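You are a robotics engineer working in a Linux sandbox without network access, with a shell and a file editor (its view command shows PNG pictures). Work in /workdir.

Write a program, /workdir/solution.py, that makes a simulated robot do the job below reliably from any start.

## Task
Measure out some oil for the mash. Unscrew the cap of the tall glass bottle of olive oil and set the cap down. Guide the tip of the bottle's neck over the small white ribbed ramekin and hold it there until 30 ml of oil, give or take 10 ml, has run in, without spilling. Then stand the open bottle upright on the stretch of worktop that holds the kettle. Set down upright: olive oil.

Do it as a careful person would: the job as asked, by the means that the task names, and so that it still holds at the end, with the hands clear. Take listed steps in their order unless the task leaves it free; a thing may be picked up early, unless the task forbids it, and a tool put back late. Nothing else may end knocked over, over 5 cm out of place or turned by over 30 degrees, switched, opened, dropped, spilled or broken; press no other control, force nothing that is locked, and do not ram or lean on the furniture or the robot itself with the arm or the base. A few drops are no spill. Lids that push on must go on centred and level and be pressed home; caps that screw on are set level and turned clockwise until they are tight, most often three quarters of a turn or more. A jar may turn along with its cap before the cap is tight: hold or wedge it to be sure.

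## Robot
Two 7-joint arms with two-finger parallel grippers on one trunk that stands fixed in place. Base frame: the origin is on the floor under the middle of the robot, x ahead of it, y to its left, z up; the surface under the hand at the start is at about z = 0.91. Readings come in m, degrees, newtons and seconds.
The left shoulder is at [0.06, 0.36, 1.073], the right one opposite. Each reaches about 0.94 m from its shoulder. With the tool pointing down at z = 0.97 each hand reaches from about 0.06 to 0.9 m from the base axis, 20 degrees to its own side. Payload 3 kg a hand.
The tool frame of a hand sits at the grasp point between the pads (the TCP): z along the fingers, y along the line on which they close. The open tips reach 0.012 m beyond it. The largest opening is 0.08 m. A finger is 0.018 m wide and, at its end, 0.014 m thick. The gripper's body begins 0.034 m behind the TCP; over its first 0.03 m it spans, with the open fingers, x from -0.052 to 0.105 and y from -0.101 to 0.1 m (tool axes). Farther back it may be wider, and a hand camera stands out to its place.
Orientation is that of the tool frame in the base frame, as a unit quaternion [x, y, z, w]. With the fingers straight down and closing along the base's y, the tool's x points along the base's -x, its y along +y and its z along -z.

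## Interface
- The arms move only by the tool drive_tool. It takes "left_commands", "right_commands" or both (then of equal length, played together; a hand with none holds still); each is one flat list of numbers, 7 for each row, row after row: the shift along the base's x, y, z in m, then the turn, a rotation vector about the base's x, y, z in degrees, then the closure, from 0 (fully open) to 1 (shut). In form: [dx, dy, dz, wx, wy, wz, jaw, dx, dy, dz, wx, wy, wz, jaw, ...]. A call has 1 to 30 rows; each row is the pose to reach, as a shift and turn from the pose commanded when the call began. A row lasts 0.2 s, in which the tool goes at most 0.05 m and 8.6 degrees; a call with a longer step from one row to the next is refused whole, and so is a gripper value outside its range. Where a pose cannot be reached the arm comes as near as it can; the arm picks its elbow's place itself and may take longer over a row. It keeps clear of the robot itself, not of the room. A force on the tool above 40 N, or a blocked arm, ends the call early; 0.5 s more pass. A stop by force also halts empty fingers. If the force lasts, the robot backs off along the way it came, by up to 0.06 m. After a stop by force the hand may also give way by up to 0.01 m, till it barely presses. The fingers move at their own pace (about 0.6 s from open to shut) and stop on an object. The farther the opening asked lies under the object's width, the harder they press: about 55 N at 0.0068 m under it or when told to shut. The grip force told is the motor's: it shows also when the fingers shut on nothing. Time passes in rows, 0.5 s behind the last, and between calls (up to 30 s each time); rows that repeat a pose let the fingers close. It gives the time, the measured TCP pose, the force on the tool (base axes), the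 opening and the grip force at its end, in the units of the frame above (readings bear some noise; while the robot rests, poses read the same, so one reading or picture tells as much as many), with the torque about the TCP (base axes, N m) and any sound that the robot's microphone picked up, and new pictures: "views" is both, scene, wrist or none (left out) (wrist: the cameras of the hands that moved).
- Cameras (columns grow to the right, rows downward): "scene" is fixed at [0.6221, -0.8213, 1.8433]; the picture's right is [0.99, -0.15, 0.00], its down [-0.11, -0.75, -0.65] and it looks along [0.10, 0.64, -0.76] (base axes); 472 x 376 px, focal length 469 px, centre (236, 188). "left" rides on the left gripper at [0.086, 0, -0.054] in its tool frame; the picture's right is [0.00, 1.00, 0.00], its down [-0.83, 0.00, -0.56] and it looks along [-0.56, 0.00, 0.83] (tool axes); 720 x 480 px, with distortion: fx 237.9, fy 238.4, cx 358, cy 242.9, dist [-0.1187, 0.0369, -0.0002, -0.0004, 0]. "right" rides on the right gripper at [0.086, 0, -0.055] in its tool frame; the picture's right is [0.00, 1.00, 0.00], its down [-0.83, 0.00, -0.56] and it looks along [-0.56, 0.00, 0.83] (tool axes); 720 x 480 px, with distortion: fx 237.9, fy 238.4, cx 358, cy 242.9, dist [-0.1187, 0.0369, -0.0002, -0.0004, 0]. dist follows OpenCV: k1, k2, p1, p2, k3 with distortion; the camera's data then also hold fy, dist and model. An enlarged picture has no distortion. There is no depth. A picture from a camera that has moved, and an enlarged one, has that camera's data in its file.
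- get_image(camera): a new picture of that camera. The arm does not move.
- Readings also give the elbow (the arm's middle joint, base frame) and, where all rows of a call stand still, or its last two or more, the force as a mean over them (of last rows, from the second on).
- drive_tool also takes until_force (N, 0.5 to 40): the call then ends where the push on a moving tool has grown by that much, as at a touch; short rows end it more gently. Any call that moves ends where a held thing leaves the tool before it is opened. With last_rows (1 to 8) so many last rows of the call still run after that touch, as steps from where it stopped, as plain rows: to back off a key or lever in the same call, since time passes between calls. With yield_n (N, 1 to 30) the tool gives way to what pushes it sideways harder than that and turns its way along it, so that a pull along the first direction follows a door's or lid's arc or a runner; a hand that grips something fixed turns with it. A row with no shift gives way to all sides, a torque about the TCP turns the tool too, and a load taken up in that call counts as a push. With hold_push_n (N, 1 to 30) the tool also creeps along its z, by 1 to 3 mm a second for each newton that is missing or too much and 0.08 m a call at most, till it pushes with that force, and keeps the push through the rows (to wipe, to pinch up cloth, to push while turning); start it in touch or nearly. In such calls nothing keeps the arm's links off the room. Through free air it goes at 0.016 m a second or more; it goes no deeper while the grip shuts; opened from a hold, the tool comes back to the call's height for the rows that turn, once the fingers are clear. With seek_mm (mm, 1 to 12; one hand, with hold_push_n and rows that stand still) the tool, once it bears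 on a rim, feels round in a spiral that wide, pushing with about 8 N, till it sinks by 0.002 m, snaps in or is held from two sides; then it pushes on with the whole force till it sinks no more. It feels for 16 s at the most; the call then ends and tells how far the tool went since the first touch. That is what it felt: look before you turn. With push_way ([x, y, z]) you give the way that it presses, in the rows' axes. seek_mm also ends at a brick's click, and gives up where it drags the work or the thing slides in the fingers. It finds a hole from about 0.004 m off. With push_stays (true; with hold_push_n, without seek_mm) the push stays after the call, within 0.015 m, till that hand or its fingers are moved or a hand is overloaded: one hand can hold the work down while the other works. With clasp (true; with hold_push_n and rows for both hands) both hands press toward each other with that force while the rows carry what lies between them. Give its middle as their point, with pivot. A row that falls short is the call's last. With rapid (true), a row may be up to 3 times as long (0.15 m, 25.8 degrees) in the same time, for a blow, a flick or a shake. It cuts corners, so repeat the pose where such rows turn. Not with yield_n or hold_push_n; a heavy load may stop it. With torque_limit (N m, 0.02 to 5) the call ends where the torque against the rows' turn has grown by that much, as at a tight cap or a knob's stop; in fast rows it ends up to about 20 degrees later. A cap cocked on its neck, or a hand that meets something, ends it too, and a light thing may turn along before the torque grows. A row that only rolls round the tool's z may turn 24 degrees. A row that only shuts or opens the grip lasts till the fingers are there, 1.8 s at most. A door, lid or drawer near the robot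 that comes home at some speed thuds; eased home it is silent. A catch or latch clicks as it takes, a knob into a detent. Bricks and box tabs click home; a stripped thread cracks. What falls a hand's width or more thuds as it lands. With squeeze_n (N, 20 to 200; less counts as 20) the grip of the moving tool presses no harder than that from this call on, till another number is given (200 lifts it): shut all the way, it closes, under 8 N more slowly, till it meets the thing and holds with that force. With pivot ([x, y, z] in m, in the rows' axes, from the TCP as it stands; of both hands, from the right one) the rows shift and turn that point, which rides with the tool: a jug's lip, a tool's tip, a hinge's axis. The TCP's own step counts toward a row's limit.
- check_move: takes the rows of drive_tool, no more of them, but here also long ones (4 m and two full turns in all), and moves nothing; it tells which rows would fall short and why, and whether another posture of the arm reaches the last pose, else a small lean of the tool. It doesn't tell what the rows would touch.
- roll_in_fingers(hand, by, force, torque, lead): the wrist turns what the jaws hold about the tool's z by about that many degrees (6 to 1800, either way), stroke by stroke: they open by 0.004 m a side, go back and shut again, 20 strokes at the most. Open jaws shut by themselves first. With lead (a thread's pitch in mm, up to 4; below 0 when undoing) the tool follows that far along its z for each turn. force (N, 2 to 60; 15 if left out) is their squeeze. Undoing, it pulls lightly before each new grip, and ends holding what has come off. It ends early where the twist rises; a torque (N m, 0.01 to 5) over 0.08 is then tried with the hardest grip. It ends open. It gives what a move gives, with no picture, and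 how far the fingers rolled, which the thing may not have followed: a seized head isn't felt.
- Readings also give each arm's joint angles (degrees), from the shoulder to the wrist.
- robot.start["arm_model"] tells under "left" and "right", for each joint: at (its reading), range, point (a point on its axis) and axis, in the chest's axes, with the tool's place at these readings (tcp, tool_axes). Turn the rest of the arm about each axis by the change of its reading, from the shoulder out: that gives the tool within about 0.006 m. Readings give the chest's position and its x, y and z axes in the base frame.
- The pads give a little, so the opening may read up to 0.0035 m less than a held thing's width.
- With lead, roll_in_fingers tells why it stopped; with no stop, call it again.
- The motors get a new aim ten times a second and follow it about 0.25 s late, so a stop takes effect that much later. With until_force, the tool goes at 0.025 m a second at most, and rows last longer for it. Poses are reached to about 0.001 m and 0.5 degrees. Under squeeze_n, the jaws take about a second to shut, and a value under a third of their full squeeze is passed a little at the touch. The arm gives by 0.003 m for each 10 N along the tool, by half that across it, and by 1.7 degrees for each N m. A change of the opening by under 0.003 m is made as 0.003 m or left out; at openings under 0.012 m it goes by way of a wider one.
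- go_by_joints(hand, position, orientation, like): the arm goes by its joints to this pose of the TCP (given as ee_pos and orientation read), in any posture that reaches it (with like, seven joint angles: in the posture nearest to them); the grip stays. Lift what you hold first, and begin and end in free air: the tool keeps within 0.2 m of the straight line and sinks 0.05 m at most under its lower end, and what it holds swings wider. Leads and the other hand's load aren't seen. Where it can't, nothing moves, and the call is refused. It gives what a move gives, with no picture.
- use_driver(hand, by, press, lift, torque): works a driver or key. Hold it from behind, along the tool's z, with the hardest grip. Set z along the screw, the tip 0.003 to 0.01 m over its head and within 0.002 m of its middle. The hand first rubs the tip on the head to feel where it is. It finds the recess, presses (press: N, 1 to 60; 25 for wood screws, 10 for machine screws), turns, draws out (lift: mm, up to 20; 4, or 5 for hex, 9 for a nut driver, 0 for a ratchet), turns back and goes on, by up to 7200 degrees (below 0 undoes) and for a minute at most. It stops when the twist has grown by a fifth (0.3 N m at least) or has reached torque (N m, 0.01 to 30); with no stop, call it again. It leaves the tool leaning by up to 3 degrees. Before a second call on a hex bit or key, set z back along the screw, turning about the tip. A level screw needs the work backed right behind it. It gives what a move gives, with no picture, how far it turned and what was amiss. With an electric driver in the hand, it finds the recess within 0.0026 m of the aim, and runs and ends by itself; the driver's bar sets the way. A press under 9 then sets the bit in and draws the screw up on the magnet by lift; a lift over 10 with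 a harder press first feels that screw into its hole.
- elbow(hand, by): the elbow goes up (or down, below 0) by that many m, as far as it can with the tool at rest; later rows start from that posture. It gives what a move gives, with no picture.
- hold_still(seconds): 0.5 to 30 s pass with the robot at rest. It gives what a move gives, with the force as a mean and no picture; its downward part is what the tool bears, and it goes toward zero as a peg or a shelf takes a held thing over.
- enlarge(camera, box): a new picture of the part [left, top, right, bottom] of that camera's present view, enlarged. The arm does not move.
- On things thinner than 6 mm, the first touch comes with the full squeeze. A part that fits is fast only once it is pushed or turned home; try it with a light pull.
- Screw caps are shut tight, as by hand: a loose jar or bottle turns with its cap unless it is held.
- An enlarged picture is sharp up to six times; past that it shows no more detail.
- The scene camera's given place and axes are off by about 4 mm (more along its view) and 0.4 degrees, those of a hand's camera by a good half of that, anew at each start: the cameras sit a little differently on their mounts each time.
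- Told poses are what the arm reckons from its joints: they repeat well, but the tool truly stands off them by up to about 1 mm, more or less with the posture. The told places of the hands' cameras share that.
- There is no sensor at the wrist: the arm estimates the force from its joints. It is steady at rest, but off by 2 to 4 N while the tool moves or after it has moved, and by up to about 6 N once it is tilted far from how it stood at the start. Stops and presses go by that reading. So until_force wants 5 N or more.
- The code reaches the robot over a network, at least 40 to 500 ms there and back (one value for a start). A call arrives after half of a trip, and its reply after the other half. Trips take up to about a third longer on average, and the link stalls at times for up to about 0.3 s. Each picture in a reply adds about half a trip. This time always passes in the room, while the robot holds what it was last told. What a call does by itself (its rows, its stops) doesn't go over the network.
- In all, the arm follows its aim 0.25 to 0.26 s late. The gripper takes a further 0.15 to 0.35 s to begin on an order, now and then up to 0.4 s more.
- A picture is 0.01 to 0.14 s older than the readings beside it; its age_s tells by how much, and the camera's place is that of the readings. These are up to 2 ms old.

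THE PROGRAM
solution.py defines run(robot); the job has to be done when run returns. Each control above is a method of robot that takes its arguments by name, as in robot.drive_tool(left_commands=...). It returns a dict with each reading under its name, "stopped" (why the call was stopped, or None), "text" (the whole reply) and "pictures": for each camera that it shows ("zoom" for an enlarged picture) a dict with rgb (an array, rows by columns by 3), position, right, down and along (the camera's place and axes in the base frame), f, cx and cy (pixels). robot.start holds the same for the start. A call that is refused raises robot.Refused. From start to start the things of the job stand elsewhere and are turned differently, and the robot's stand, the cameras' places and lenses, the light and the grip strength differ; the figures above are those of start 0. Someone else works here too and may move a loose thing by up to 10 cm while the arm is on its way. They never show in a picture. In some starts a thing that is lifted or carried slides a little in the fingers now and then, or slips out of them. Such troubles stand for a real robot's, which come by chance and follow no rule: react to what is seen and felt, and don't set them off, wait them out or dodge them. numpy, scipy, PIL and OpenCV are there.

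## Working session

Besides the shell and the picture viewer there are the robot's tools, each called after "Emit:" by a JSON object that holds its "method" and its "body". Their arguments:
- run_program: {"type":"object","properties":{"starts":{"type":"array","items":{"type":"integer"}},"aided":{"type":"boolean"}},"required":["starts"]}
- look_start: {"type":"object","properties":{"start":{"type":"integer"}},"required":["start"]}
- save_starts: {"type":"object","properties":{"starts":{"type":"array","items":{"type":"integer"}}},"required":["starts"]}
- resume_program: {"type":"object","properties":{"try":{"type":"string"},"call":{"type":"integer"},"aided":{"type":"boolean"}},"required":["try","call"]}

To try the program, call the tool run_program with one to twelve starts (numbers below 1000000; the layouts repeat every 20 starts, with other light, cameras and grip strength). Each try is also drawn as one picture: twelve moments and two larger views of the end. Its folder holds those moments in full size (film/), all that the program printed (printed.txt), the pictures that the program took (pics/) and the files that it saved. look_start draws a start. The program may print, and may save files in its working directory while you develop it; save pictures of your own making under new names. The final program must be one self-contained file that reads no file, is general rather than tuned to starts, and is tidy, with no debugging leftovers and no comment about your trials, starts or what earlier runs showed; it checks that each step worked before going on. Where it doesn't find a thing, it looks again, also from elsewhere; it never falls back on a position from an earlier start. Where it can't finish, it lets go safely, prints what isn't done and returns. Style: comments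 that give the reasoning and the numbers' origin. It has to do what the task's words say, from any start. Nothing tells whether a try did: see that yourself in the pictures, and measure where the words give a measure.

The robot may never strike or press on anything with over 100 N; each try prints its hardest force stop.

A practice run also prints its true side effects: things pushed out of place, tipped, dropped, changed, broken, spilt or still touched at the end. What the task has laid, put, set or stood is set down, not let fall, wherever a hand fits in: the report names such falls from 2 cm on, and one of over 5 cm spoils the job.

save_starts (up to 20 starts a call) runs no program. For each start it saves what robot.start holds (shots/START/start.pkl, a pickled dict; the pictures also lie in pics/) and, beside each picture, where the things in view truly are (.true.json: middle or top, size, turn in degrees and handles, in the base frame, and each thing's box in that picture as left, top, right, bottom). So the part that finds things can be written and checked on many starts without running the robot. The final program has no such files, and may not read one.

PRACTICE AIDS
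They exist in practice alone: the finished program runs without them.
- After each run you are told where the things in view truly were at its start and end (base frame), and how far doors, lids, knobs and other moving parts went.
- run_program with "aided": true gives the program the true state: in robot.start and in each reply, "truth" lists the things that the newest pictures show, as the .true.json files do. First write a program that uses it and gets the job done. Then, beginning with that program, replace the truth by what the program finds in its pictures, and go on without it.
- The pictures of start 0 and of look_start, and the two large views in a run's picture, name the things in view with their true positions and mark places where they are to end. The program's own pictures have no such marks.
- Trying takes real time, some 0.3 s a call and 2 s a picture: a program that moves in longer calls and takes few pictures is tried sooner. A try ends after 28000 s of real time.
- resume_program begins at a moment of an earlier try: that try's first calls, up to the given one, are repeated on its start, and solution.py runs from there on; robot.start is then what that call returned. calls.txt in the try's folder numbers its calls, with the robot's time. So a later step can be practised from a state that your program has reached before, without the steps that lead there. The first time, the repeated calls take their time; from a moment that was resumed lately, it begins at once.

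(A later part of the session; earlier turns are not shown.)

```bash
cd /workdir; cat dev/src/30_world.py dev/src/50_plan.py
```

```text
# =================================================================================================
# The kitchen
# =================================================================================================

# Fixed furniture as boxes (x0, y0, z0, x1, y1, z1).  x and y count from the front right corner of
# the kettle's worktop, z from its surface.
FURNITURE = np.array([
    (0.0, 0.0, -1.0, 1.0, 2.0, -0.008),         # worktop: its height is sure, so it needs less margin
    (-0.02, -0.7, -1.0, 1.0, 2.0, -0.05),       # door knobs under it, fridge beside it
    (0.608, -1.0, -1.0, 1.0, 2.0, 2.0),         # back wall
    (-1.0, -1.0, -1.0, 1.0, -0.45, 2.0),        # side wall with its shelf
    (0.29, 0.0, 0.555, 1.0, 2.0, 2.0),          # wall cupboard
    (0.24, 0.0, 0.62, 1.0, 2.0, 0.72),          # its knobs
    (0.09, -0.7, -1.0, 1.0, -0.105, 0.215),     # microwave
    (0.32, 0.68, 0.0, 1.0, 1.02, 0.38),         # tap
    (0.1, 1.15, 0.0, 1.0, 2.0, 0.35),           # kitchenware beyond the sink
    (0.365, 0.417, 0.0, 0.46, 0.483, 0.033),    # sponge
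    (0.48, 0.41, 0.0, 0.56, 0.49, 0.227),       # dish soap
])
STRETCH = np.array([0.608, 0.518])              # the kettle's worktop, from that corner to the sink
# The kettle, from the middle of its base: handle, spout and the switch lever that must stay untouched.
KETTLE_RADIUS, KETTLE_HEIGHT = 0.09, 0.24
KETTLE_PARTS = np.array([(-0.02, -0.145, 0.0, 0.02, 0.0, 0.23), (-0.025, 0.0, 0.15, 0.025, 0.1, 0.225),
                         (-0.125, -0.08, 0.0, -0.07, -0.03, 0.055)])
TRUNK = np.array([(-0.3, -0.5, 0.0, 0.2, 0.5, 0.7)])   # in the base frame


@dataclass(frozen=True)
class World:
    """Where things stand (x, y), or None for what is in a hand or not there."""
    corner: np.ndarray
    kettle: np.ndarray
    tumbler: np.ndarray = None
    ramekin: np.ndarray = None
    bottle: np.ndarray = None
    yaw: float = 0.0                # of the normal of the bottle's front label
    cap: np.ndarray = None          # once it lies on the worktop
    unsure: tuple = None            # (place, radius) in which the bottle stands, while it is being sought

    def boxes(self):
        return np.concatenate([FURNITURE + np.tile(at_height(self.corner, 0), 2),
                               KETTLE_PARTS + np.tile(at_height(self.kettle, 0), 2), TRUNK])

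    def posts(self):
        """Upright cylinders on the worktop: (x, y, radius, height)."""
        things = [(self.kettle, KETTLE_RADIUS, KETTLE_HEIGHT), (self.cap, CAP_RADIUS, 0.02),
                  (self.tumbler, TUMBLER_RADIUS, TUMBLER_HEIGHT),
                  (self.ramekin, RAMEKIN_RADIUS, RAMEKIN_HEIGHT),
                  (self.bottle, 0.04, 0.225), (self.bottle, CAP_RADIUS, CAP_TOP),
                  (*(self.unsure or (None, 0)), CAP_TOP)]
        return np.array([(*xy, radius, height) for xy, radius, height in things if xy is not None])

    def distance(self, points, worktop=True):
        """From each point to the nearest surface; below zero inside a thing."""
        x, y, z = np.moveaxis(points, -1, 0).astype(np.float32)
        least = np.full(x.shape, 1.0, np.float32)

        def outside(*beyond):
            apart = np.sqrt(sum(np.maximum(b, 0) ** 2 for b in beyond))
            return apart + np.minimum(np.maximum.reduce(beyond), 0)

        for x0, y0, z0, x1, y1, z1 in self.boxes()[0 if worktop else 2:].tolist():
            least = np.minimum(least, outside(np.maximum(x0 - x, x - x1), np.maximum(y0 - y, y - y1),
                                              np.maximum(z0 - z, z - z1)))
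        for px, py, radius, height in self.posts().tolist():
            least = np.minimum(least, outside(np.hypot(x - px, y - py) - radius, z - TOP - height))
        return least

    def gap(self, balls, radii, worktop=True):
        return (self.distance(balls, worktop) - radii).min(-1)

    def inside_stretch(self, xy):
        """How far a place lies inside the borders of the kettle's worktop."""
        return np.minimum(xy - self.corner, self.corner + STRETCH - xy).min(-1)


# =================================================================================================
# Planning.  Many candidates are drawn, played through on the model, and the roomiest is taken.
# =================================================================================================

@dataclass(frozen=True)
class Hold:
    """How the bottle sits in a hand."""
    height: float       # of the TCP on the bottle
    short: float        # how far the TCP stays short of its axis
    pitch: float        # how far below level the fingers point when it is upright
    width: float        # of the glass between the pads

    def pose(self, xy, azimuth):
        """The tool pose, from that side, in which the bottle stands at that place."""
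        return at_height(xy, self.height) - self.short * heading(azimuth), tool_axes(azimuth, self.pitch)

    def point(self, height):
        """The point of the bottle's axis at that height, in the tool frame."""
        along, cos, sin = height - self.height, np.cos(self.pitch), np.sin(self.pitch)
        return np.array([along * cos + self.short * sin, 0, self.short * cos - along * sin])

    def foot(self, position, axes):
        return position + axes @ self.point(0)

    @property
    def balls(self):
        # The lowest ball reaches below the foot, which allows for a slide in the fingers.
        body = [(h, 0.038) for h in (0.005, 0.04, 0.075, 0.11, 0.14, 0.17, 0.2)]
        return np.array([(*self.point(h), r) for h, r in body + [(0.245, 0.018), (0.275, 0.018)]])


# By the flats at the centre of mass, where the weight twists the pads least.  The flats bulge a little,
# so the pads have to be near their middle; 7 mm stay between the glass and the palm.
BODY = Hold(0.12, 0.004, 0.0, 2 * BOTTLE_HALF)
# By the round neck, which can be reached from any side and above the low things around the bottle.
NECK = Hold(0.253, 0.003, 0.0, 0.027)
HELD_CAP = np.array([(0, 0, 0.002, 0.018)])
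DOWNWARD = tool_axes(0.0, np.pi / 2, np.pi)
# Ways to carry: (lift, bend to the side).  The last one clears the ramekin's rim and is a last resort.
DETOURS = [(CARRY_LIFT, bend) for bend in (0, 0.07, -0.07, 0.14, -0.14)] + [(0.1, 0)]
FRONT_STRIP = 0.15       # of the worktop: further back the wall cupboard leaves no room to turn the cap
SWEEP = rad([10, 20, 30, 40, 50, 60, 70, 80, 90, 97, 104])      # tilts that a pour passes through


def backed_off(pose, distance=BACK_OFF):
    position, axes = pose
    return position - distance * axes[..., 2], axes


def carry_corners(start, goal, height, bend):
    """Up to the TCP's carrying height, to the goal by way of a point to the side, and no further."""
    first, last = at_height(start[0], height), at_height(goal[0], height)
    side = np.cross(UP, last - first)
    side /= np.linalg.norm(side, axis=-1, keepdims=True) + 1e-9
    half_turned = Rotation.from_rotvec(turn_between(start[1], goal[1]) / 2).as_matrix() @ start[1]
    return [(first, start[1]), ((first + last) / 2 + bend * side, half_turned), (last, goal[1])]


def through(start, corners, step=0.03, turn=rad(8)):
    return [pose for a, b in zip([start] + corners, corners) for pose in straight(a, b, step, turn)]


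def stream_offset(hold, azimuth, roll):
    """From the TCP to where the oil lands (x, y) at that roll of the wrist, or at 60 degrees at least."""
    axes = tool_axes(azimuth, 0, np.sign(roll) * np.maximum(np.abs(roll), rad(60)))
    return (axes @ hold.point(BOTTLE_HEIGHT + STREAM_THROW))[..., :2]


def pour_pose(ramekin, hold, azimuth, roll):
    """The tool pose at a roll of the wrist.

    Up to 60 degrees, where no oil runs yet, the bottle turns on the spot.  From there on the mouth
    stays over the ramekin.  The hand sinks as the foot of the bottle swings up.
    """
    height = np.interp(np.abs(roll), rad([40, 80]), [hold.height + CARRY_LIFT, POUR_HEIGHT])
    return at_height(ramekin - stream_offset(hold, azimuth, roll), height), tool_axes(azimuth, 0, roll)


def in_frame(points, position, axes, slack=0.0):
    """Whether the camera of a hand at each pose has all the points in the free part of its picture."""
    local = ((points - position[..., None, :]) @ axes - CAMERA_PLACE) @ CAMERA_AXES.T
    right, down = np.moveaxis(local[..., :2] / np.maximum(local[..., 2:], 1e-6), -1, 0)
    return ((np.abs(right) < 0.9 + 3 * slack) & (down > -0.85 - slack) & (down < 0.22 + slack)).all(-1)


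def in_sight(points, cameras, world, screen):
    """Whether neither the kitchen nor the hull `screen` lies between each camera and the points."""
    lines = points + np.linspace(0.2, 0.85, 8)[:, None, None] * (cameras[:, None, None] - points)
    lines = lines.reshape(len(cameras), 8 * len(points), 3)
    thin = np.zeros(lines.shape[1])
    kitchen = replace(world, bottle=None, unsure=None)
    return (kitchen.gap(lines, thin) > 0) & (gap_between(lines, thin, *screen) > 0)


@dataclass
class Pour:
    """How the bottle gets from a grip to the ramekin, and the arm's postures on that way."""
    hold: Hold
    azimuth: float
    side: int
    detour: tuple
    trail: np.ndarray
    worth: float


@dataclass
class Move:
    """How a hand grips the bottle (its posture), and where it then stands it."""
    hand: str
    grip: np.ndarray
    place: np.ndarray = None
    azimuth: float = None
    detour: tuple = None


class Planner:
    def __init__(self, start):
        self.arms = {hand: Arm(start, hand) for hand in OTHER}
        self.random = np.random.default_rng(0)
        self.enough = ENOUGH_ROOM

    def find(self, search, *arguments, least=0.005):
        """What a search finds.  It draws at random, so it gets more tries, the last ones with less room."""
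        for self.enough in [ENOUGH_ROOM] * 2 + list(np.linspace(ENOUGH_ROOM, least, 4 if least < ENOUGH_ROOM else 1)):
            found = search(*arguments)
            if found is not None:
                break
        self.enough = ENOUGH_ROOM
        return found

    # ---- Judging postures ----

    def hull(self, hand, q, held=None):
        """Centres and radii of all balls of an arm and its load over one or many postures."""
        arm, q = self.arms[hand], np.atleast_2d(q)
        balls, radii = arm.balls(q), arm.RADII
        if held is not None:
            balls = np.concatenate([balls, place(held, *arm.pose(q))], 1)
            radii = np.concatenate([radii, held[:, 3]])
        balls, radii = balls.reshape(-1, 3), np.tile(radii, len(q))
        keep = np.unique(np.round(np.column_stack([balls / 0.02, radii * 1000])), axis=0, return_index=True)[1]
        return balls[keep], radii[keep]

    def room(self, hand, q, world, held=None, other=None):
        """The least gap in a posture: to the kitchen, to the arm itself, to the other arm's hull and
        to the joints' ends, where 14 degrees count as 20 mm."""
        arm = self.arms[hand]
        balls, radii = arm.balls(q), arm.RADII
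        gaps = [world.gap(balls, radii), (arm.room_in_joints(q) - rad(6)) * 0.02 / rad(8),
                gap_between(balls[..., arm.HAND, :], radii[arm.HAND],
                            balls[..., arm.FAR_FROM_HAND, :], radii[arm.FAR_FROM_HAND])]
        if held is not None:
            load = place(held, *arm.pose(q))
            gaps += [world.gap(load, held[:, 3], worktop=False),
                     gap_between(load, held[:, 3], balls[..., arm.BEHIND_HAND, :], radii[arm.BEHIND_HAND])]
            balls, radii = np.concatenate([balls, load], -2), np.concatenate([radii, held[:, 3]])
        if other is not None:
            # The controller keeps its own distance between the arms and would bend the way to do so.
            gaps.append(gap_between(balls, radii, *other) - 0.012)
        return np.minimum.reduce(gaps)

    def play(self, hand, q, poses, world, held=None, other=None):
        """Postures along straight tool motion and the least room on it (below zero if it fails)."""
        trail, good = self.arms[hand].follow(q, poses)
        return trail, np.where(good, self.room(hand, trail, world, held, other).min(0), -1)

    def postures(self, hand, pose, near):
        """One posture for each pose, from seeds scattered around `near`, and which are true ones."""
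        arm, count = self.arms[hand], len(pose[0])
        scatter = self.random.uniform(0.2, 1.6, (count, 1)) * self.random.normal(size=(count, 7))
        return arm.solve(*pose, np.clip(near + scatter, arm.low, arm.high))

    def worth(self, room, effort=0.0):
        """Room counts up to 30 mm; beyond that the smaller motion (in radians) decides."""
        return np.where(room >= self.enough, np.minimum(room, 0.03) - 0.002 * effort, -np.inf)

    @staticmethod
    def best_few(q, worth, count):
        """Indices of the best postures, leaving out those that are almost the same."""
        chosen = []
        for i in np.argsort(-worth):
            if np.isfinite(worth[i]) and len(chosen) < count and all(
                    np.abs(q[i] - q[j]).max() > rad(20) for j in chosen):
                chosen.append(i)
        return np.array(chosen, int)

    # ---- Gripping and carrying the bottle ----

    def grips(self, hand, hold, xy, azimuth, world, near):
        """Postures that grip a bottle at these places from these sides, and the room on the way in."""
        pose = hold.pose(xy, azimuth)
        q, reached = self.postures(hand, pose, near)
        way_out = [pose] + straight(pose, backed_off(pose))
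        room = np.minimum(self.room(hand, q, world, hold.balls), self.play(hand, q, way_out, world)[1])
        return q, np.where(reached, room, -1)

    def carries(self, hand, q, hold, goal, then, world):
        """The best of the DETOURS for each posture and goal, with the poses `then` played behind it.

        Gives the worth, the detour's index and the last posture.
        """
        start = self.arms[hand].pose(q)
        best, choice, last = np.full(len(q), -np.inf), np.zeros(len(q), int), q.copy()
        for index, (lift, bend) in enumerate(DETOURS):
            corners = carry_corners(start, goal, hold.height + lift, bend)
            trail, room = self.play(hand, q, through(start, corners + then), world, hold.balls)
            length = sum(np.linalg.norm(b[0] - a[0], axis=-1) for a, b in zip(corners, corners[1:]))
            length = length + 0.1 * np.linalg.norm(turn_between(start[1], goal[1]), axis=-1)
            worth = self.worth(room, 10 * length + 100 * (lift - CARRY_LIFT))
            # Better to have the worktop under the bottle, in case it slips or has to be stood.
            worth -= 0.06 * sum(np.clip(0.06 - world.inside_stretch(p[:, :2]), 0, 0.08) for p, _ in corners[1:])
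            better = worth > best
            best[better], choice[better], last[better] = worth[better], index, trail[-1, better]
        return best, choice, last

    def pours(self, hand, q, hold, world):
        """The best Pour, or None, from each of some postures that grip the bottle's body."""
        azimuth, side = (a.ravel() for a in np.meshgrid(rad(np.arange(0, 360, 12)), (-1, 1)))
        sweep = [pour_pose(world.ramekin, hold, azimuth, side * tilt) for tilt in (1e-6, *SWEEP)]
        hand_room = np.min([np.minimum(world.gap(place(HAND_BALLS, *pose), HAND_BALLS[:, 3]),
                                       world.gap(place(hold.balls, *pose), hold.balls[:, 3], worktop=False))
                            for pose in sweep], 0)
        facing = self.arms[hand].pose(q)[1][:, :, 2] @ heading(azimuth).T
        grip, option = np.nonzero((hand_room >= self.enough) & (facing > np.cos(rad(110))))
        plans = [None] * len(q)
        if not len(grip):
            return plans
        stand, *tilted = [(position[option], axes[option]) for position, axes in sweep]
        worth, detour, _ = self.carries(hand, q[grip], hold, stand, [stand] + tilted, world)
        for i in np.unique(grip[np.isfinite(worth)]):
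            k = np.where(grip == i, worth, -np.inf).argmax()
            start, (lift, bend) = self.arms[hand].pose(q[i]), DETOURS[detour[k]]
            turning = [(position[k], axes[k]) for position, axes in [stand] + tilted]
            way = through(start, carry_corners(start, turning[0], hold.height + lift, bend) + turning)
            plans[i] = Pour(hold, azimuth[option[k]], side[option[k]], (lift, bend),
                            self.arms[hand].follow(q[i], [start] + way)[0], worth[k])
        return plans

    def pour(self, hand, q, hold, world):
        return self.pours(hand, q[None], hold, world)[0]

    def set_downs(self, hand, q, hold, xy, azimuth, world):
        """For postures that hold the bottle: the worth of standing it at these places, gripped from
        these sides, and of letting go there, and the index of the detour to take."""
        goal = hold.pose(xy, azimuth)
        worth, detour, last = self.carries(hand, q, hold, goal, [goal], world)
        way_out = self.play(hand, last, straight(goal, backed_off(goal)), world)[1]
        return np.where(way_out >= self.enough, worth, -np.inf), detour

    def stand(self, hand, q, hold, world):
        """A Move that stands the held bottle at a roomy place nearby, best right where it is, or None."""
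        position, axes = self.arms[hand].pose(q)
        here = hold.foot(position, axes)[:2]
        xy = self.free_places(world, 2000, 0.06)
        xy = xy[np.argsort(np.linalg.norm(xy - here, axis=1))[(np.linspace(0, 0.99, 300) ** 3 * len(xy)).astype(int)]]
        if min(world.inside_stretch(here), world.distance(at_height(here, 0.01), worktop=False)) > 0.05:
            xy[0] = here
        azimuth = np.arctan2(axes[1, 2], axes[0, 2]) + self.random.normal(0, 3 * np.linalg.norm(xy - here, axis=1))
        worth, detour = self.set_downs(hand, np.tile(q, (len(xy), 1)), hold, xy, azimuth, world)
        if (xy[0] == here).all() and np.isfinite(worth[0]):
            return Move(hand, q, here, azimuth[0])
        best = worth.argmax()
        return Move(hand, q, xy[best], azimuth[best], DETOURS[detour[best]]) if np.isfinite(worth[best]) else None

    def free_places(self, world, count, radius, depth=0.36):
        """Random places on the kettle's worktop with that much free around them, also to its edges."""
        xy = world.corner + self.random.uniform(radius, [depth, STRETCH[1] - radius], (20 * count, 2))
        return xy[world.distance(at_height(xy, 0.01), worktop=False) > radius][:count]

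    # ---- The helping hand ----

    def unscrewing(self, hand, xy, world, other, near):
        """A posture with the fingers down around the cap and room for the wrist's strokes, or None.

        roll_in_fingers strokes through most of the range of joint 7; the posture has its middle.
        """
        arm, count = self.arms[hand], 40
        pose = np.tile(at_height(xy, CAP_GRIP_HEIGHT), (count, 1)), np.tile(DOWNWARD, (count, 1, 1))
        q, reached = self.postures(hand, pose, near)
        q[:, 6] = (arm.low[6] + arm.high[6]) / 2
        low = arm.pose(q)
        raised, good = arm.follow(q, straight(low, backed_off(low, 0.045)))
        strokes = np.array([q, raised[-1]])[:, None] + np.outer(rad(np.arange(-140, 141, 35)), np.eye(7)[6])[:, None]
        room = self.room(hand, strokes, world, None, other).min((0, 1))
        worth = self.worth(np.where(reached & good, room, -1), np.abs(q - near)[:, :6].sum(1))
        return q[worth.argmax()] if np.isfinite(worth.max()) else None

    def roomy_for_hand(self, pose, world, other):
        """Which poses leave the hand itself room: a cheap test before the arm's postures are sought."""
        balls, radii = place(HAND_BALLS, *pose), HAND_BALLS[:, 3]
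        return np.minimum(world.gap(balls, radii), gap_between(balls, radii, *other) - 0.012) > self.enough

    def cap_place(self, hand, world, other, sweep, near):
        """A posture above a free place for the cap, out of the way that the pour sweeps, or None."""
        xy = self.free_places(world, 4000, 0.035)
        axes = tool_axes(self.random.uniform(-np.pi, np.pi, len(xy)), np.pi / 2, np.pi)
        # As near to the worktop as the model lets the finger tips come.
        low = at_height(xy, 0.025)
        aside = gap_between(at_height(xy, 0.01)[:, None], np.array([CAP_RADIUS]), *sweep)
        keep = np.nonzero((aside > 0.02) & self.roomy_for_hand((low, axes), world, other))[0]
        # Half of the trials go to the places nearest to this arm's side, which the other does not screen.
        own_side = np.argsort(xy[keep, 1] * (1 if hand == "right" else -1))
        keep = np.union1d(keep[:200], keep[own_side[:200]])
        if not len(keep):
            return None
        pose = at_height(xy[keep], 0.07), axes[keep]
        q, reached = self.postures(hand, pose, near)
        room = self.play(hand, q, [pose] + straight(pose, (low[keep], pose[1])), world, None, other)[1]
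        worth = self.worth(np.where(reached, room, -1), np.abs(q - near).sum(1) / 2)
        worth += 0.2 * np.minimum(aside[keep], 0.06) + 0.2 * np.minimum(world.inside_stretch(xy[keep]), 0.07)
        return q[worth.argmax()] if np.isfinite(worth.max()) else None

    def viewpoint(self, hand, points, world, other, screen, near, distances, elevations, sides=(-np.pi, np.pi)):
        """A posture from which the hand's camera sees the points, or None.

        The camera looks at their middle from within the ranges of distance, elevation and azimuth,
        with nothing of the kitchen or of the hull `screen` in between.
        """
        count, middle, draw = 4000, points.mean(0), self.random.uniform
        sight = tool_axes(draw(*sides, count), draw(*elevations, count), draw(-np.pi, np.pi, count))
        camera = middle - sight[..., 2] * draw(*distances, (count, 1))
        # The points go in the upper middle of the picture: fingers and palm fill its lower third.
        off_centre = Rotation.from_rotvec(draw([-0.5, -0.5, 0], [0.05, 0.5, 0], (count, 3))).as_matrix()
        axes = sight @ off_centre @ CAMERA_AXES
        position = camera - axes @ CAMERA_PLACE
        keep = in_frame(points, position, axes) & (axes[:, 2, 2] < -0.15)
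        keep[keep] = self.roomy_for_hand((position[keep], axes[keep]), world, other)
        keep[keep] = in_sight(points, camera[keep], world, screen)
        keep = np.nonzero(keep)[0][:500]
        if not len(keep):
            return None
        q, reached = self.postures(hand, (position[keep], axes[keep]), near)
        room = self.room(hand, q, world, None, other) - 0.006      # the other arm will move close by
        worth = self.worth(np.where(reached, room, -1), np.abs(q - near).sum(1))
        return q[worth.argmax()] if np.isfinite(worth.max()) else None

    def watching(self, holder, pour, world, near):
        """A posture for the other hand that sees into the ramekin before and during the pour, or None."""
        bottle_axis = self.arms[holder].pose(pour.trail)[1][:, :, 0]
        moments = np.abs(bottle_axis[:, 2]) < np.cos(rad(72))
        moments[0] = True
        rim = at_height(world.ramekin, 0) + circle(RAMEKIN_RADIUS, RAMEKIN_HEIGHT + 0.005, 8)
        # From ahead of the mouth or from its side, so that the neck does not cover the oil; steeply
        # enough to see the foot of the far wall over the near rim, and no steeper, which shortens it.
        facing = np.arctan2(-bottle_axis[-1, 1], -bottle_axis[-1, 0])
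        return self.viewpoint(OTHER[holder], rim, world, self.hull(holder, pour.trail, pour.hold.balls),
                              self.hull(holder, pour.trail[moments], pour.hold.balls[:-1]), near, (0.2, 0.4),
                              rad([42, 56]), facing + rad([-115, 115]))

    # ---- The job as a whole.  `now` holds both arms' postures. ----

    def grip_for_job(self, world, now, capped):
        """A Move to grip the bottle's body where it stands such that all later steps are possible."""
        free, options = replace(world, bottle=None), []
        azimuth = world.yaw + np.repeat(np.arange(4), 80) * np.pi / 2
        for hand in OTHER:
            q, room = self.grips(hand, BODY, np.tile(world.bottle, (len(azimuth), 1)), azimuth, free, now[hand])
            worth = self.worth(room, np.abs(q - now[hand]).sum(1) / 2)
            few = self.best_few(q, worth, 5)
            if len(few) and (not capped or self.unscrewing(OTHER[hand], world.bottle, free, None, now[OTHER[hand]])
                             is not None):
                options += [(worth[i] + pour.worth, hand, q[i], pour)
                            for i, pour in zip(few, self.pours(hand, q[few], BODY, free)) if pour]
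        for _, hand, grip, pour in sorted(options, key=lambda option: -option[0]):
            helper, holding = OTHER[hand], self.hull(hand, grip)
            if capped and (self.unscrewing(helper, world.bottle, free, holding, now[helper]) is None
                           or self.cap_place(helper, world, holding, self.hull(hand, pour.trail, BODY.balls),
                                             now[helper]) is None):
                continue
            if self.watching(hand, pour, free, now[helper]) is not None:
                return Move(hand, grip)
        return None

    def move_by_neck(self, world, now, capped):
        """A Move by the neck to a place where grip_for_job succeeds, or None."""
        free, count, moves = replace(world, bottle=None), 300, []
        for hand in OTHER:
            azimuth = self.random.uniform(-np.pi, np.pi, 600)
            q, room = self.grips(hand, NECK, np.tile(world.bottle, (600, 1)), azimuth, free, now[hand])
            few = self.best_few(q, self.worth(room, np.abs(q - now[hand]).sum(1)), 8)
            xy = self.free_places(free, count, 0.065, FRONT_STRIP)
            if not len(few) or not len(xy):
                continue
            pick = self.random.choice(few, len(xy))
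            turn = self.random.uniform(-1, 1, len(xy)) * rad(50)
            worth, detour = self.set_downs(hand, q[pick], NECK, xy, azimuth[pick] + turn, free)
            # The room that a hand has at the new place, from the best of the four sides.
            sides = (world.yaw + turn)[:, None] + np.arange(4) * np.pi / 2
            pose = BODY.pose(xy[:, None], sides)
            room = np.minimum(*(free.gap(place(HAND_BALLS, *p), HAND_BALLS[:, 3]) for p in (pose, backed_off(pose))))
            worth += np.minimum(np.where(np.cos(sides) > -0.2, room, -1).max(1), 0.04)
            moves += [(worth[i], Move(hand, q[pick[i]], xy[i], azimuth[pick[i]] + turn[i], DETOURS[detour[i]]),
                       world.yaw + turn[i]) for i in np.nonzero(np.isfinite(worth))[0]]
        tried = []
        for _, move, yaw in sorted(moves, key=lambda option: -option[0]):
            if len(tried) < 12 and all(np.linalg.norm(move.place - xy) > 0.04 or abs(wrap(yaw - other, np.pi / 2)) > 0.3
                                       for xy, other in tried):
                tried.append((move.place, yaw))
                if self.grip_for_job(replace(world, bottle=move.place, yaw=yaw), now, capped):
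                    return move
        return None

    # ---- Free moves ----

    def route(self, hand, start, goal, world, held, other):
        """Postures that lead from start to goal on straight lines in joint space, or None.

        Two trees of random postures grow from the ends until a clear line joins them.
        """
        arm = self.arms[hand]
        ends = np.array([start, goal])
        end_room = self.room(hand, ends, world, held, other)

        def clear(a, b, margin):
            count = 2 + int(np.abs(b - a).max() / rad(3.5))
            good = np.ones(len(a), bool)
            for share in np.array_split(self.random.permutation(np.linspace(0, 1, count)), 1 + count // 8):
                q = a[good] + share[:, None, None] * (b - a)[good]
                # Near its ends the way cannot be roomier than they are.
                apart = np.linalg.norm(q[..., None, :] - ends, axis=-1)
                needed = np.minimum(margin, (end_room - 0.003 + 0.025 * apart).min(-1))
                room = self.room(hand, q, world, held, other)
                good[good] = (room >= np.minimum(needed, (arm.room_in_joints(q) - rad(7)) * 0.02 / rad(8))).all(0)
                good &= np.minimum(arm.room_in_joints(a), arm.room_in_joints(b)) > -rad(9)
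                if not good.any():
                    break
            return good

        if clear(ends[:1], ends[1:], 0.04)[0]:
            return [goal]
        trees = [[[start]], [[goal]]]       # each node as the list of postures that leads to it
        for margin in [0.04] * 3 + [0.03] * 3 + [0.02] * 6:
            for tree, far in zip(trees, ends[::-1]):
                parents = [tree[int(u ** 2 * len(tree))] for u in self.random.random(120)]
                a = np.array([way[-1] for way in parents])
                b = (a + self.random.uniform(0, 0.6, (120, 1)) * (far - a)
                     + self.random.uniform(0.1, 0.7, (120, 1)) * self.random.normal(size=a.shape))
                b = np.clip(b, arm.low + rad(20), arm.high - rad(20))
                tree += [way + [q] for way, q, good in zip(parents, b, clear(a, b, margin)) if good]
            ways = [trees[0][i] + trees[1][j][::-1] for i, j in set(zip(
                *(self.random.integers(len(tree), size=1500) for tree in trees)))]
            ways.sort(key=lambda way: np.linalg.norm(np.diff(way, axis=0), axis=1).sum() + 0.3 * len(way))
            for way in ways[:150]:
                lines = np.array(way)
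                if clear(lines[:-1], lines[1:], margin).all():
                    return way[1:]
        return None
```

```bash
cd /workdir; cat dev/src/40_vision.py
```

```text
# =================================================================================================
# Seeing.  Each thing is found by trying a model of it at many places and asking the pictures.
# =================================================================================================

class View:
    """One picture with its camera.  Colours are kept as logarithms, so contrasts ignore exposure."""

    def __init__(self, picture):
        self.origin = np.array(picture["position"])
        self.axes = np.array([picture["right"], picture["down"], picture["along"]])
        self.focal = np.array([picture["f"], picture.get("fy") or picture["f"]])
        self.centre = np.array([picture["cx"], picture["cy"]])
        self.distortion = picture.get("dist")
        self.rgb = picture["rgb"].astype(np.float32)
        self.size = np.array(self.rgb.shape[1::-1])
        self.log = np.log(cv2.GaussianBlur(self.rgb, (0, 0), 0.7) + 8)   # +8 calms the grain in the dark
        self.light = self.log.mean(2)
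        # Lamps and shadows shift colours between blue and orange; glass and oil make them greener.
        self.green = 1.5 * (self.log[..., 1] - self.light)

    def project(self, points):
        local = (points - self.origin) @ self.axes.T
        flat = local[..., :2] / np.maximum(local[..., 2:], 1e-3)
        if self.distortion is not None:     # the tangential terms stay under half a pixel
            square = np.minimum((flat ** 2).sum(-1, keepdims=True), 9)
            flat = flat * (1 + self.distortion[0] * square + self.distortion[1] * square ** 2)
        return flat * self.focal + self.centre

    def sample(self, image, points):
        """The image's values where the points show, NaN outside the picture."""
        pixels = self.project(points).astype(np.float32).reshape(-1, points.shape[-2], 2)
        parts = [cv2.remap(image, pixels[i:i + 30000], None, cv2.INTER_LINEAR,
                           borderMode=cv2.BORDER_CONSTANT, borderValue=(np.nan,) * 3)
                 for i in range(0, len(pixels), 30000)]
        return np.concatenate(parts).reshape(points.shape[:-1] + image.shape[2:])

    def pixels_per_metre(self, point):
        return self.focal[0] / max((point - self.origin) @ self.axes[2], 0.02)

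    def blurred(self, image, point, metres):
        """The image smoothed over that length at the distance of the point."""
        return cv2.GaussianBlur(image, (0, 0), max(0.3, metres * self.pixels_per_metre(point)))


def circle(radius, height, count=32):
    return heading(np.linspace(0, 2 * np.pi, count, endpoint=False)) * radius + UP * height


def grid(low, high, step):
    ranges = [np.arange(a, b + s / 2, s) for a, b, s in np.broadcast(low, high, step)]
    return np.stack(np.meshgrid(*ranges), -1).reshape(-1, len(ranges))


def best_place(score, low, high, step):
    """The place in a rectangle that scores highest, to a quarter of the step, and its score."""
    for _ in range(2):
        places = grid(low, high, step)
        scores = score(places)
        best = places[scores.argmax()]
        low, high, step = best - step, best + step, step / 4
    return best, scores.max()


def contrast(difference, limit):
    """Mean of differences, each cut off, so that a few bright spots cannot stand in for a shape."""
    return np.clip(np.nan_to_num(difference), -limit, limit).mean(-1) / limit


def find_corner(view):
    """The front right corner of the worktop, where its speckle ends, and how sharply it ends."""
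    xs, ys = np.arange(0.3, 0.8, 0.002), np.arange(-0.7, 0.05, 0.002)
    light = view.sample(view.light, at_height(np.stack(np.meshgrid(xs, ys, indexing="ij"), -1), 0))

    def edge(lines):
        """The line with a step in brightness all along it and more speckle after it than before."""
        whole = np.isfinite(lines).mean(1) > 0.5
        lines = np.where(whole[:, None], lines, 0)
        # Straight edges do not vary along a line and those of things are rare on it: speckle remains.
        rough = np.log(np.nanmedian(np.abs(np.exp(lines[:, 3:]) - np.exp(lines[:, :-3])), 1) + 0.3)
        rough[~whole] = np.nan
        span = 12
        scores = np.nan_to_num([(rough[i:i + span].mean() - rough[i - span:i].mean())
                                * np.sqrt(np.nanmedian(np.abs(lines[i + 1] - lines[i - 1])))
                                for i in range(span, len(lines) - span)])
        return span + scores.argmax(), scores.max()

    i, front_rise = edge(light[:, ys > -0.25])
    j, end_rise = edge(light[i:].T)
    return np.array([xs[i], ys[j]]), min(front_rise, end_rise)


def find_kettle(views, low, high):
    """A cream body between a black base and a black lid."""
    front = heading(rad(np.linspace(120, 240, 9)))
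    base, lid = front * 0.085 + UP * 0.017, circle(0.04, 0.225, 9)
    foot, shoulder = front * 0.078 + UP * 0.06, front * 0.064 + UP * 0.185
    around = front * 0.115

    def score(places):
        total = 0
        for view in views:
            light = [view.sample(view.blurred(view.light, at_height(low, 0), 0.003),
                                 at_height(places, 0)[:, None] + part)
                     for part in (base, foot, lid, shoulder, around)]
            total += (contrast(light[1] - light[0], 1.5) + contrast(light[3] - light[2], 1.5)
                      + contrast(light[4] - light[0], 1.0)) / 3
        return total / len(views)
    return best_place(score, low, high, 0.008)


def find_rim(views, low, high, radius, height, width, limit):
    """A level ring that is brighter (limit > 0) or darker (limit < 0) than both its sides."""
    def score(places):
        total = 0
        for view in views:
            light = view.blurred(view.light, at_height((low + high) / 2, height), width / 6)
            inner, rim, outer = (view.sample(light, at_height(places, 0)[:, None] + circle(r, height))
                                 for r in (radius - width, radius, radius + width))
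            total += (contrast((rim - inner) * np.sign(limit), abs(limit))
                      + contrast((rim - outer) * np.sign(limit), abs(limit))) / 2
        return total / len(views)
    return best_place(score, low, high, width / 2)


def find_ramekin(views, low, high):
    return find_rim(views, low, high, RAMEKIN_RADIUS - 0.003, RAMEKIN_HEIGHT, 0.007, 0.25)


def find_tumbler(views, low, high):
    return find_rim(views, low, high, TUMBLER_RADIUS - 0.001, TUMBLER_HEIGHT, 0.005, -0.25)


def goldness(view):
    """1 on the cap's deep gold, 0 on everything paler (floor, wood) or yellower (sponge)."""
    red, green, blue = np.moveaxis(view.log - np.median(view.log, (0, 1)) + np.median(view.light), 2, 0)
    return np.clip((red - blue - 0.55) / 0.3, 0, 1) * np.clip((red - green - 0.08) / 0.08, 0, 1)


def cap_outline(view, places, top):
    """Points on the outline of a cap with its top at that height, and the outward direction there."""
    middle = at_height(places, top - 0.01)[:, None]
    sight = unit(middle - view.origin)
    away = unit(sight * [1, 1, 0] + 1e-6)
    across = np.cross(away, UP)
    cos, sin = circle(1, 0).T[:2, :, None]
    # The outline is the far half of the top's edge and the near half of the bottom's.
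    edge = middle + CAP_RADIUS * (cos * across + sin * away) + 0.01 * UP * np.sign(sin.round(6))
    return edge, unit(cos * across * np.abs(sight[..., 2:]) + sin * np.cross(across, sight))


def find_cap(view, low, high, top):
    """The cap with its top at that height: gold inside the outline of its cylinder, and not around it."""
    gold = goldness(view)

    def score(places):
        edge, outward = cap_outline(view, places, top)
        inside = [view.sample(gold, edge - depth * outward) for depth in (0.0015, 0.006)]
        outside = [view.sample(gold, edge + depth * outward) for depth in (0.0015, 0.006)]
        return contrast(sum(inside) - sum(outside), 2)
    return best_place(score, low, high, 0.004)


def refine_cap(view, xy, top):
    """From close by a lamp's reflection can whiten half the cap, so go by the outline's edges alone."""
    def score(places):
        edge, outward = cap_outline(view, places, top)
        step = view.sample(view.log, edge - 0.0006 * outward) - view.sample(view.log, edge + 0.0006 * outward)
        return contrast(np.linalg.norm(step, axis=-1), 0.6)
    return best_place(score, xy - 0.009, xy + 0.009, 0.0006)


# Patches of the bottle's labels: (side: +1 front, -1 back, half width, from, to, white or green).
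LABELS = [(1, 0.0255, 0.094, 0.169, "white"), (1, 0.0255, 0.034, 0.094, "green"),
          (-1, 0.022, 0.038, 0.147, "white")]


def label_evidence(view, feet, axes, reach):
    """How well the labels' borders show for bottles with these feet and axes (front, side, up).

    `reach` is how far to either side of a border the picture is read.  Gives a score of up to 1
    for each pose and the weight that it deserves, which is small when a label is seen edge-on.
    """
    middle = feet.mean(0)
    channels = {"white": view.blurred(view.log[..., 0], middle, reach / 4),     # the glass takes out red
                "green": view.blurred(view.log[..., 1] - view.log[..., 0], middle, reach / 4)}
    sight = view.origin - (feet + 0.1 * axes[..., 2])
    facing = (sight * axes[..., 0]).sum(-1) - np.array([[1], [-1]]) * BOTTLE_HALF
    facing /= np.linalg.norm(sight, axis=-1)
    scores = np.zeros(len(feet))
    for side, half, bottom, top, colour in LABELS:
        seen = side * facing[(1 - side) // 2] > 0.05
        if not seen.any():
            continue
        steps = np.linspace(0.12, 0.88, 6)
        borders = [(np.full(6, s * half), bottom + steps * (top - bottom), s, 0) for s in (-1, 1)]
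        borders += [((2 * steps - 1) * half, np.full(6, h), 0, s) for h, s in ((bottom, -1), (top, 1))]
        parts = []
        for across, height, out_across, out_up in borders:
            inside, outside = (view.sample(channels[colour], feet[seen, None] + np.stack(
                [np.full(6, side * BOTTLE_HALF), across + d * out_across, height + 1.5 * d * out_up], -1)
                @ np.swapaxes(axes[seen], 1, 2)) for d in (-reach, reach))
            parts.append(contrast(inside - outside, 0.5))
        # Any edge in the room can pass for one border; only a label has all four.
        scores[seen] += (np.mean(parts, 0) + np.min(parts, 0)) / 2 * (0.55 if side > 0 else 0.9)
    return scores, np.clip(np.maximum(facing[0], -facing[1]) / 0.35, 0, 1)


# The bottle's cross-section is a square with round corners: (height, half a flat, corner radius).
PROFILE = np.array([(0.0, 0.016, 0.0145), (0.191, 0.016, 0.0143), (0.199, 0.0135, 0.016),
                    (0.212, 0.007, 0.015), (0.225, 0.001, 0.0134), (0.23, 0.0, 0.0132), (0.3, 0.0, 0.0132)])


def outline_evidence(view, feet, axes, reach, heights):
    """How well the glass's outline shows at these heights, up to 1, for bottles with these feet and
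    axes.  The glass makes whatever is behind it greener by about 0.1."""
    flat, radius = (np.interp(heights, PROFILE[:, 0], column) for column in PROFILE.T[1:])
    slope = np.gradient(1.3 * flat + radius, heights)       # of the surface near a corner
    eye = np.einsum("nij,ni->nj", axes, view.origin - feet)[:, None]    # in the bottle's own axes
    # A sloping surface is grazed where a post as wide as its cone at the height of the eye would be.
    grazed = (radius + slope * (eye[..., 2] - heights))[..., None]
    channel = view.blurred(view.green, feet.mean(0) + heights.mean() * axes[0, :, 2], reach / 2)
    sides = []
    for sign in (-1, 1):
        outward = sign * unit(-eye[..., 1::-1]) * [1, -1]
        for _ in range(3):
            corner = np.sign(outward) * flat[:, None]
            outward = sign * unit(corner + outward * grazed - eye[..., :2])[..., ::-1] * [1, -1]
        inside, outside = (view.sample(channel, feet[:, None] + np.dstack(
            [corner + outward * (radius[:, None] + d), np.tile(heights, (len(feet), 1))])
            @ np.swapaxes(axes, 1, 2)) for d in (-reach, reach))
        sides.append(contrast(inside - outside, 0.1))
    return (np.mean(sides, 0) + np.min(sides, 0)) / 2


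def upright(yaw):
    return np.stack([heading(yaw), heading(yaw + np.pi / 2), np.broadcast_to(UP, yaw.shape + (3,))], -1)


def find_bottle(view, low, high, step):
    """The standing bottle by its labels: place, yaw and score."""
    def score(poses, reach):
        feet, axes = at_height(poses, 0), upright(poses[:, 2])
        return np.prod(label_evidence(view, feet, axes, reach), 0)

    def around(places, yaws):
        return np.column_stack([np.repeat(places, len(yaws), 0), np.tile(yaws, len(places))])

    poses = around(grid(low, high, step), rad(np.arange(0, 360, 10)))
    poses = poses[np.argsort(-score(poses, 0.003))]
    # Follow up the best of each quarter turn: half of the front label can pass for the back label.
    leads = np.concatenate([poses[poses[:, 2] // (np.pi / 2) == k][:3] for k in range(4)])
    nudges = around(grid([-0.003] * 2, [0.003] * 2, 0.001), rad(np.arange(-8, 9, 1.0)))
    poses = (leads[:, None] + nudges).reshape(-1, 3)
    scores = score(poses, 0.0015)
    # The score is flat over a millimetre or two, so take the middle of its top.
    best = poses[scores.argmax()]
    offsets = np.column_stack([poses[:, :2] - best[:2], wrap(poses[:, 2] - best[2])])
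    near_top = (scores > scores.max() - 0.04) & (np.abs(offsets) < [0.006, 0.006, 0.3]).all(1)
    best = best + offsets[near_top].mean(0)
    return best[:2], best[2], scores.max()


def centre_bottle(view, xy, yaw):
    """The standing bottle from close by, by its outline, and the score."""
    def score(places):
        return outline_evidence(view, at_height(places, 0), upright(np.full(len(places), yaw)),
                                0.0015, np.arange(0.05, 0.262, 0.004))
    return best_place(score, xy - 0.022, xy + 0.022, 0.002)


def find_shoulder(view, pose):
    """Where the bottle's shoulder is in the hand that bears this camera (tool x and z), and the score.

    Only 6 cm of the outline show, which tell their place to a millimetre but hardly their slope.
    """
    position, axes = pose

    def score(trials, reach):
        x, z, pitch, y = trials.T[..., None]
        up = np.cos(pitch) * axes[:, 0] - np.sin(pitch) * axes[:, 2]
        across = np.broadcast_to(axes[:, 1], up.shape)
        feet = position + x * axes[:, 0] + y * across + z * axes[:, 2] - SHOULDER * up
        return outline_evidence(view, feet, np.stack([np.cross(across, up), across, up], -1),
                                reach, np.arange(0.166, 0.256, 0.003))

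    trials = grid([0.02, -0.015, -0.2, -0.003], [0.09, 0.035, 0.2, 0.003], [0.0035, 0.0035, 0.04, 0.003])
    best, spread = trials[score(trials, 0.002).argmax()], np.array([0.003, 0.003, 0.05, 0.002])
    random = np.random.default_rng(0)
    for reach in [0.0012] * 2 + [0.0008] * 6:
        trials = best + spread * random.normal(size=(400, 4))
        scores = score(trials, reach)
        top = trials[np.argsort(-scores)[:30]]
        best, spread = top.mean(0), 1.4 * top.std(0)
    return best[:2], scores.max()


def fit_rim(view, xy):
    """The middle of the ramekin's rim as this camera sees it, and the share of edge points that fit.

    The rim is a bright ring of round section.  Its sharp edges are the outer one on the far side
    and the inner one on the near side.  Fitting the height as well takes the camera's mounting error
    out of the level reading.
    """
    centre = at_height(xy, RAMEKIN_HEIGHT - RIM_BEAD)
    offset = rad(np.r_[-100:101:4, 124:237:4])
    azimuth = np.arctan2(*(centre - view.origin)[1::-1]) + offset
    light = view.blurred(view.light, centre, 0.0002)

    def edge(middle):
        ring = middle + (RAMEKIN_RADIUS - RIM_BEAD) * heading(azimuth)
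        normal = unit(np.cross(heading(azimuth + np.pi / 2), ring - view.origin))
        normal *= (np.sign((normal * heading(azimuth)).sum(1)) * np.where(offset < 2, 1, -1))[:, None]
        return ring + RIM_BEAD * normal, normal

    for reach in (0.004, 0.002, 0.001):
        points, normal = edge(centre)
        steps = np.arange(-reach, reach, 0.0001)
        profile = np.nan_to_num(view.sample(light, points[:, None] + steps[:, None] * normal[:, None]))
        found = points + steps[2 + (profile[:, :-4] - profile[:, 4:]).argmax(1), None] * normal
        # Each edge point fixes a plane through the camera, which the ring has to touch.
        planes = unit(np.cross(heading(azimuth + np.pi / 2), found - view.origin))
        fit = least_squares(lambda middle: ((edge(middle)[0] - found) * planes).sum(1), centre,
                            loss="cauchy", f_scale=0.0002, x_scale=0.001, gtol=1e-14)
        centre = fit.x
    return centre, np.mean(np.abs(fit.fun) < 0.0003)


def unscreened(view, points, screen):
    """Those of the points that the hull `screen` does not hide from the camera."""
    lines = points[:, None] + np.linspace(0.05, 0.9, 40)[:, None] * (view.origin - points[:, None])
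    return points[gap_between(lines, np.zeros(40), *screen) > 0]


def read_oil(view, rim, screen):
    """The millilitres in the ramekin, or None if the hull `screen` hides too much of it.

    Once the floor is covered, the oil's edge on the far wall tells the depth.  Until then the oil is
    a puddle about 3 mm thick, and its area tells how much there is.
    """
    floor = rim + UP * (RAMEKIN_FLOOR - RAMEKIN_HEIGHT + RIM_BEAD)
    green = view.blurred(view.green, rim, 0.0002)
    far_side = np.arctan2(*(rim - view.origin)[1::-1]) + rad(np.r_[-50:51])
    wall = unscreened(view, floor + RAMEKIN_BORE * heading(far_side), screen)
    if len(wall) < 25:
        return None
    # The median along the wall evens out its ribs and the grain, and ignores the stream.
    step = 0.0001
    heights = np.arange(-0.003, 0.024, step)
    profile = np.median(view.sample(green, wall[:, None] + heights[:, None] * UP), 0)
    white = np.median(profile[-50:])
    # Oil is greener than the china by 0.1, and by more while it runs; its edge is where half of that is left.
    depth = heights[0] + step * np.sum(profile - white > 0.05)
    spots = grid([-0.034] * 2, [0.034] * 2, 0.002)
    spots = floor + np.pad(spots[np.hypot(*spots.T) < 0.034], [(0, 0), (0, 1)])
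    at_rim = spots + (view.origin - spots) * (rim - floor)[2] / (view.origin - floor)[2]
    spots = unscreened(view, spots[np.linalg.norm(at_rim - rim, axis=1) < RAMEKIN_BORE], screen)
    puddle = 0.003 * np.mean(view.sample(green, spots) > white + 0.12) if len(spots) else 0
    return max(depth, puddle) * np.pi * RAMEKIN_BORE ** 2 * 1e6
```

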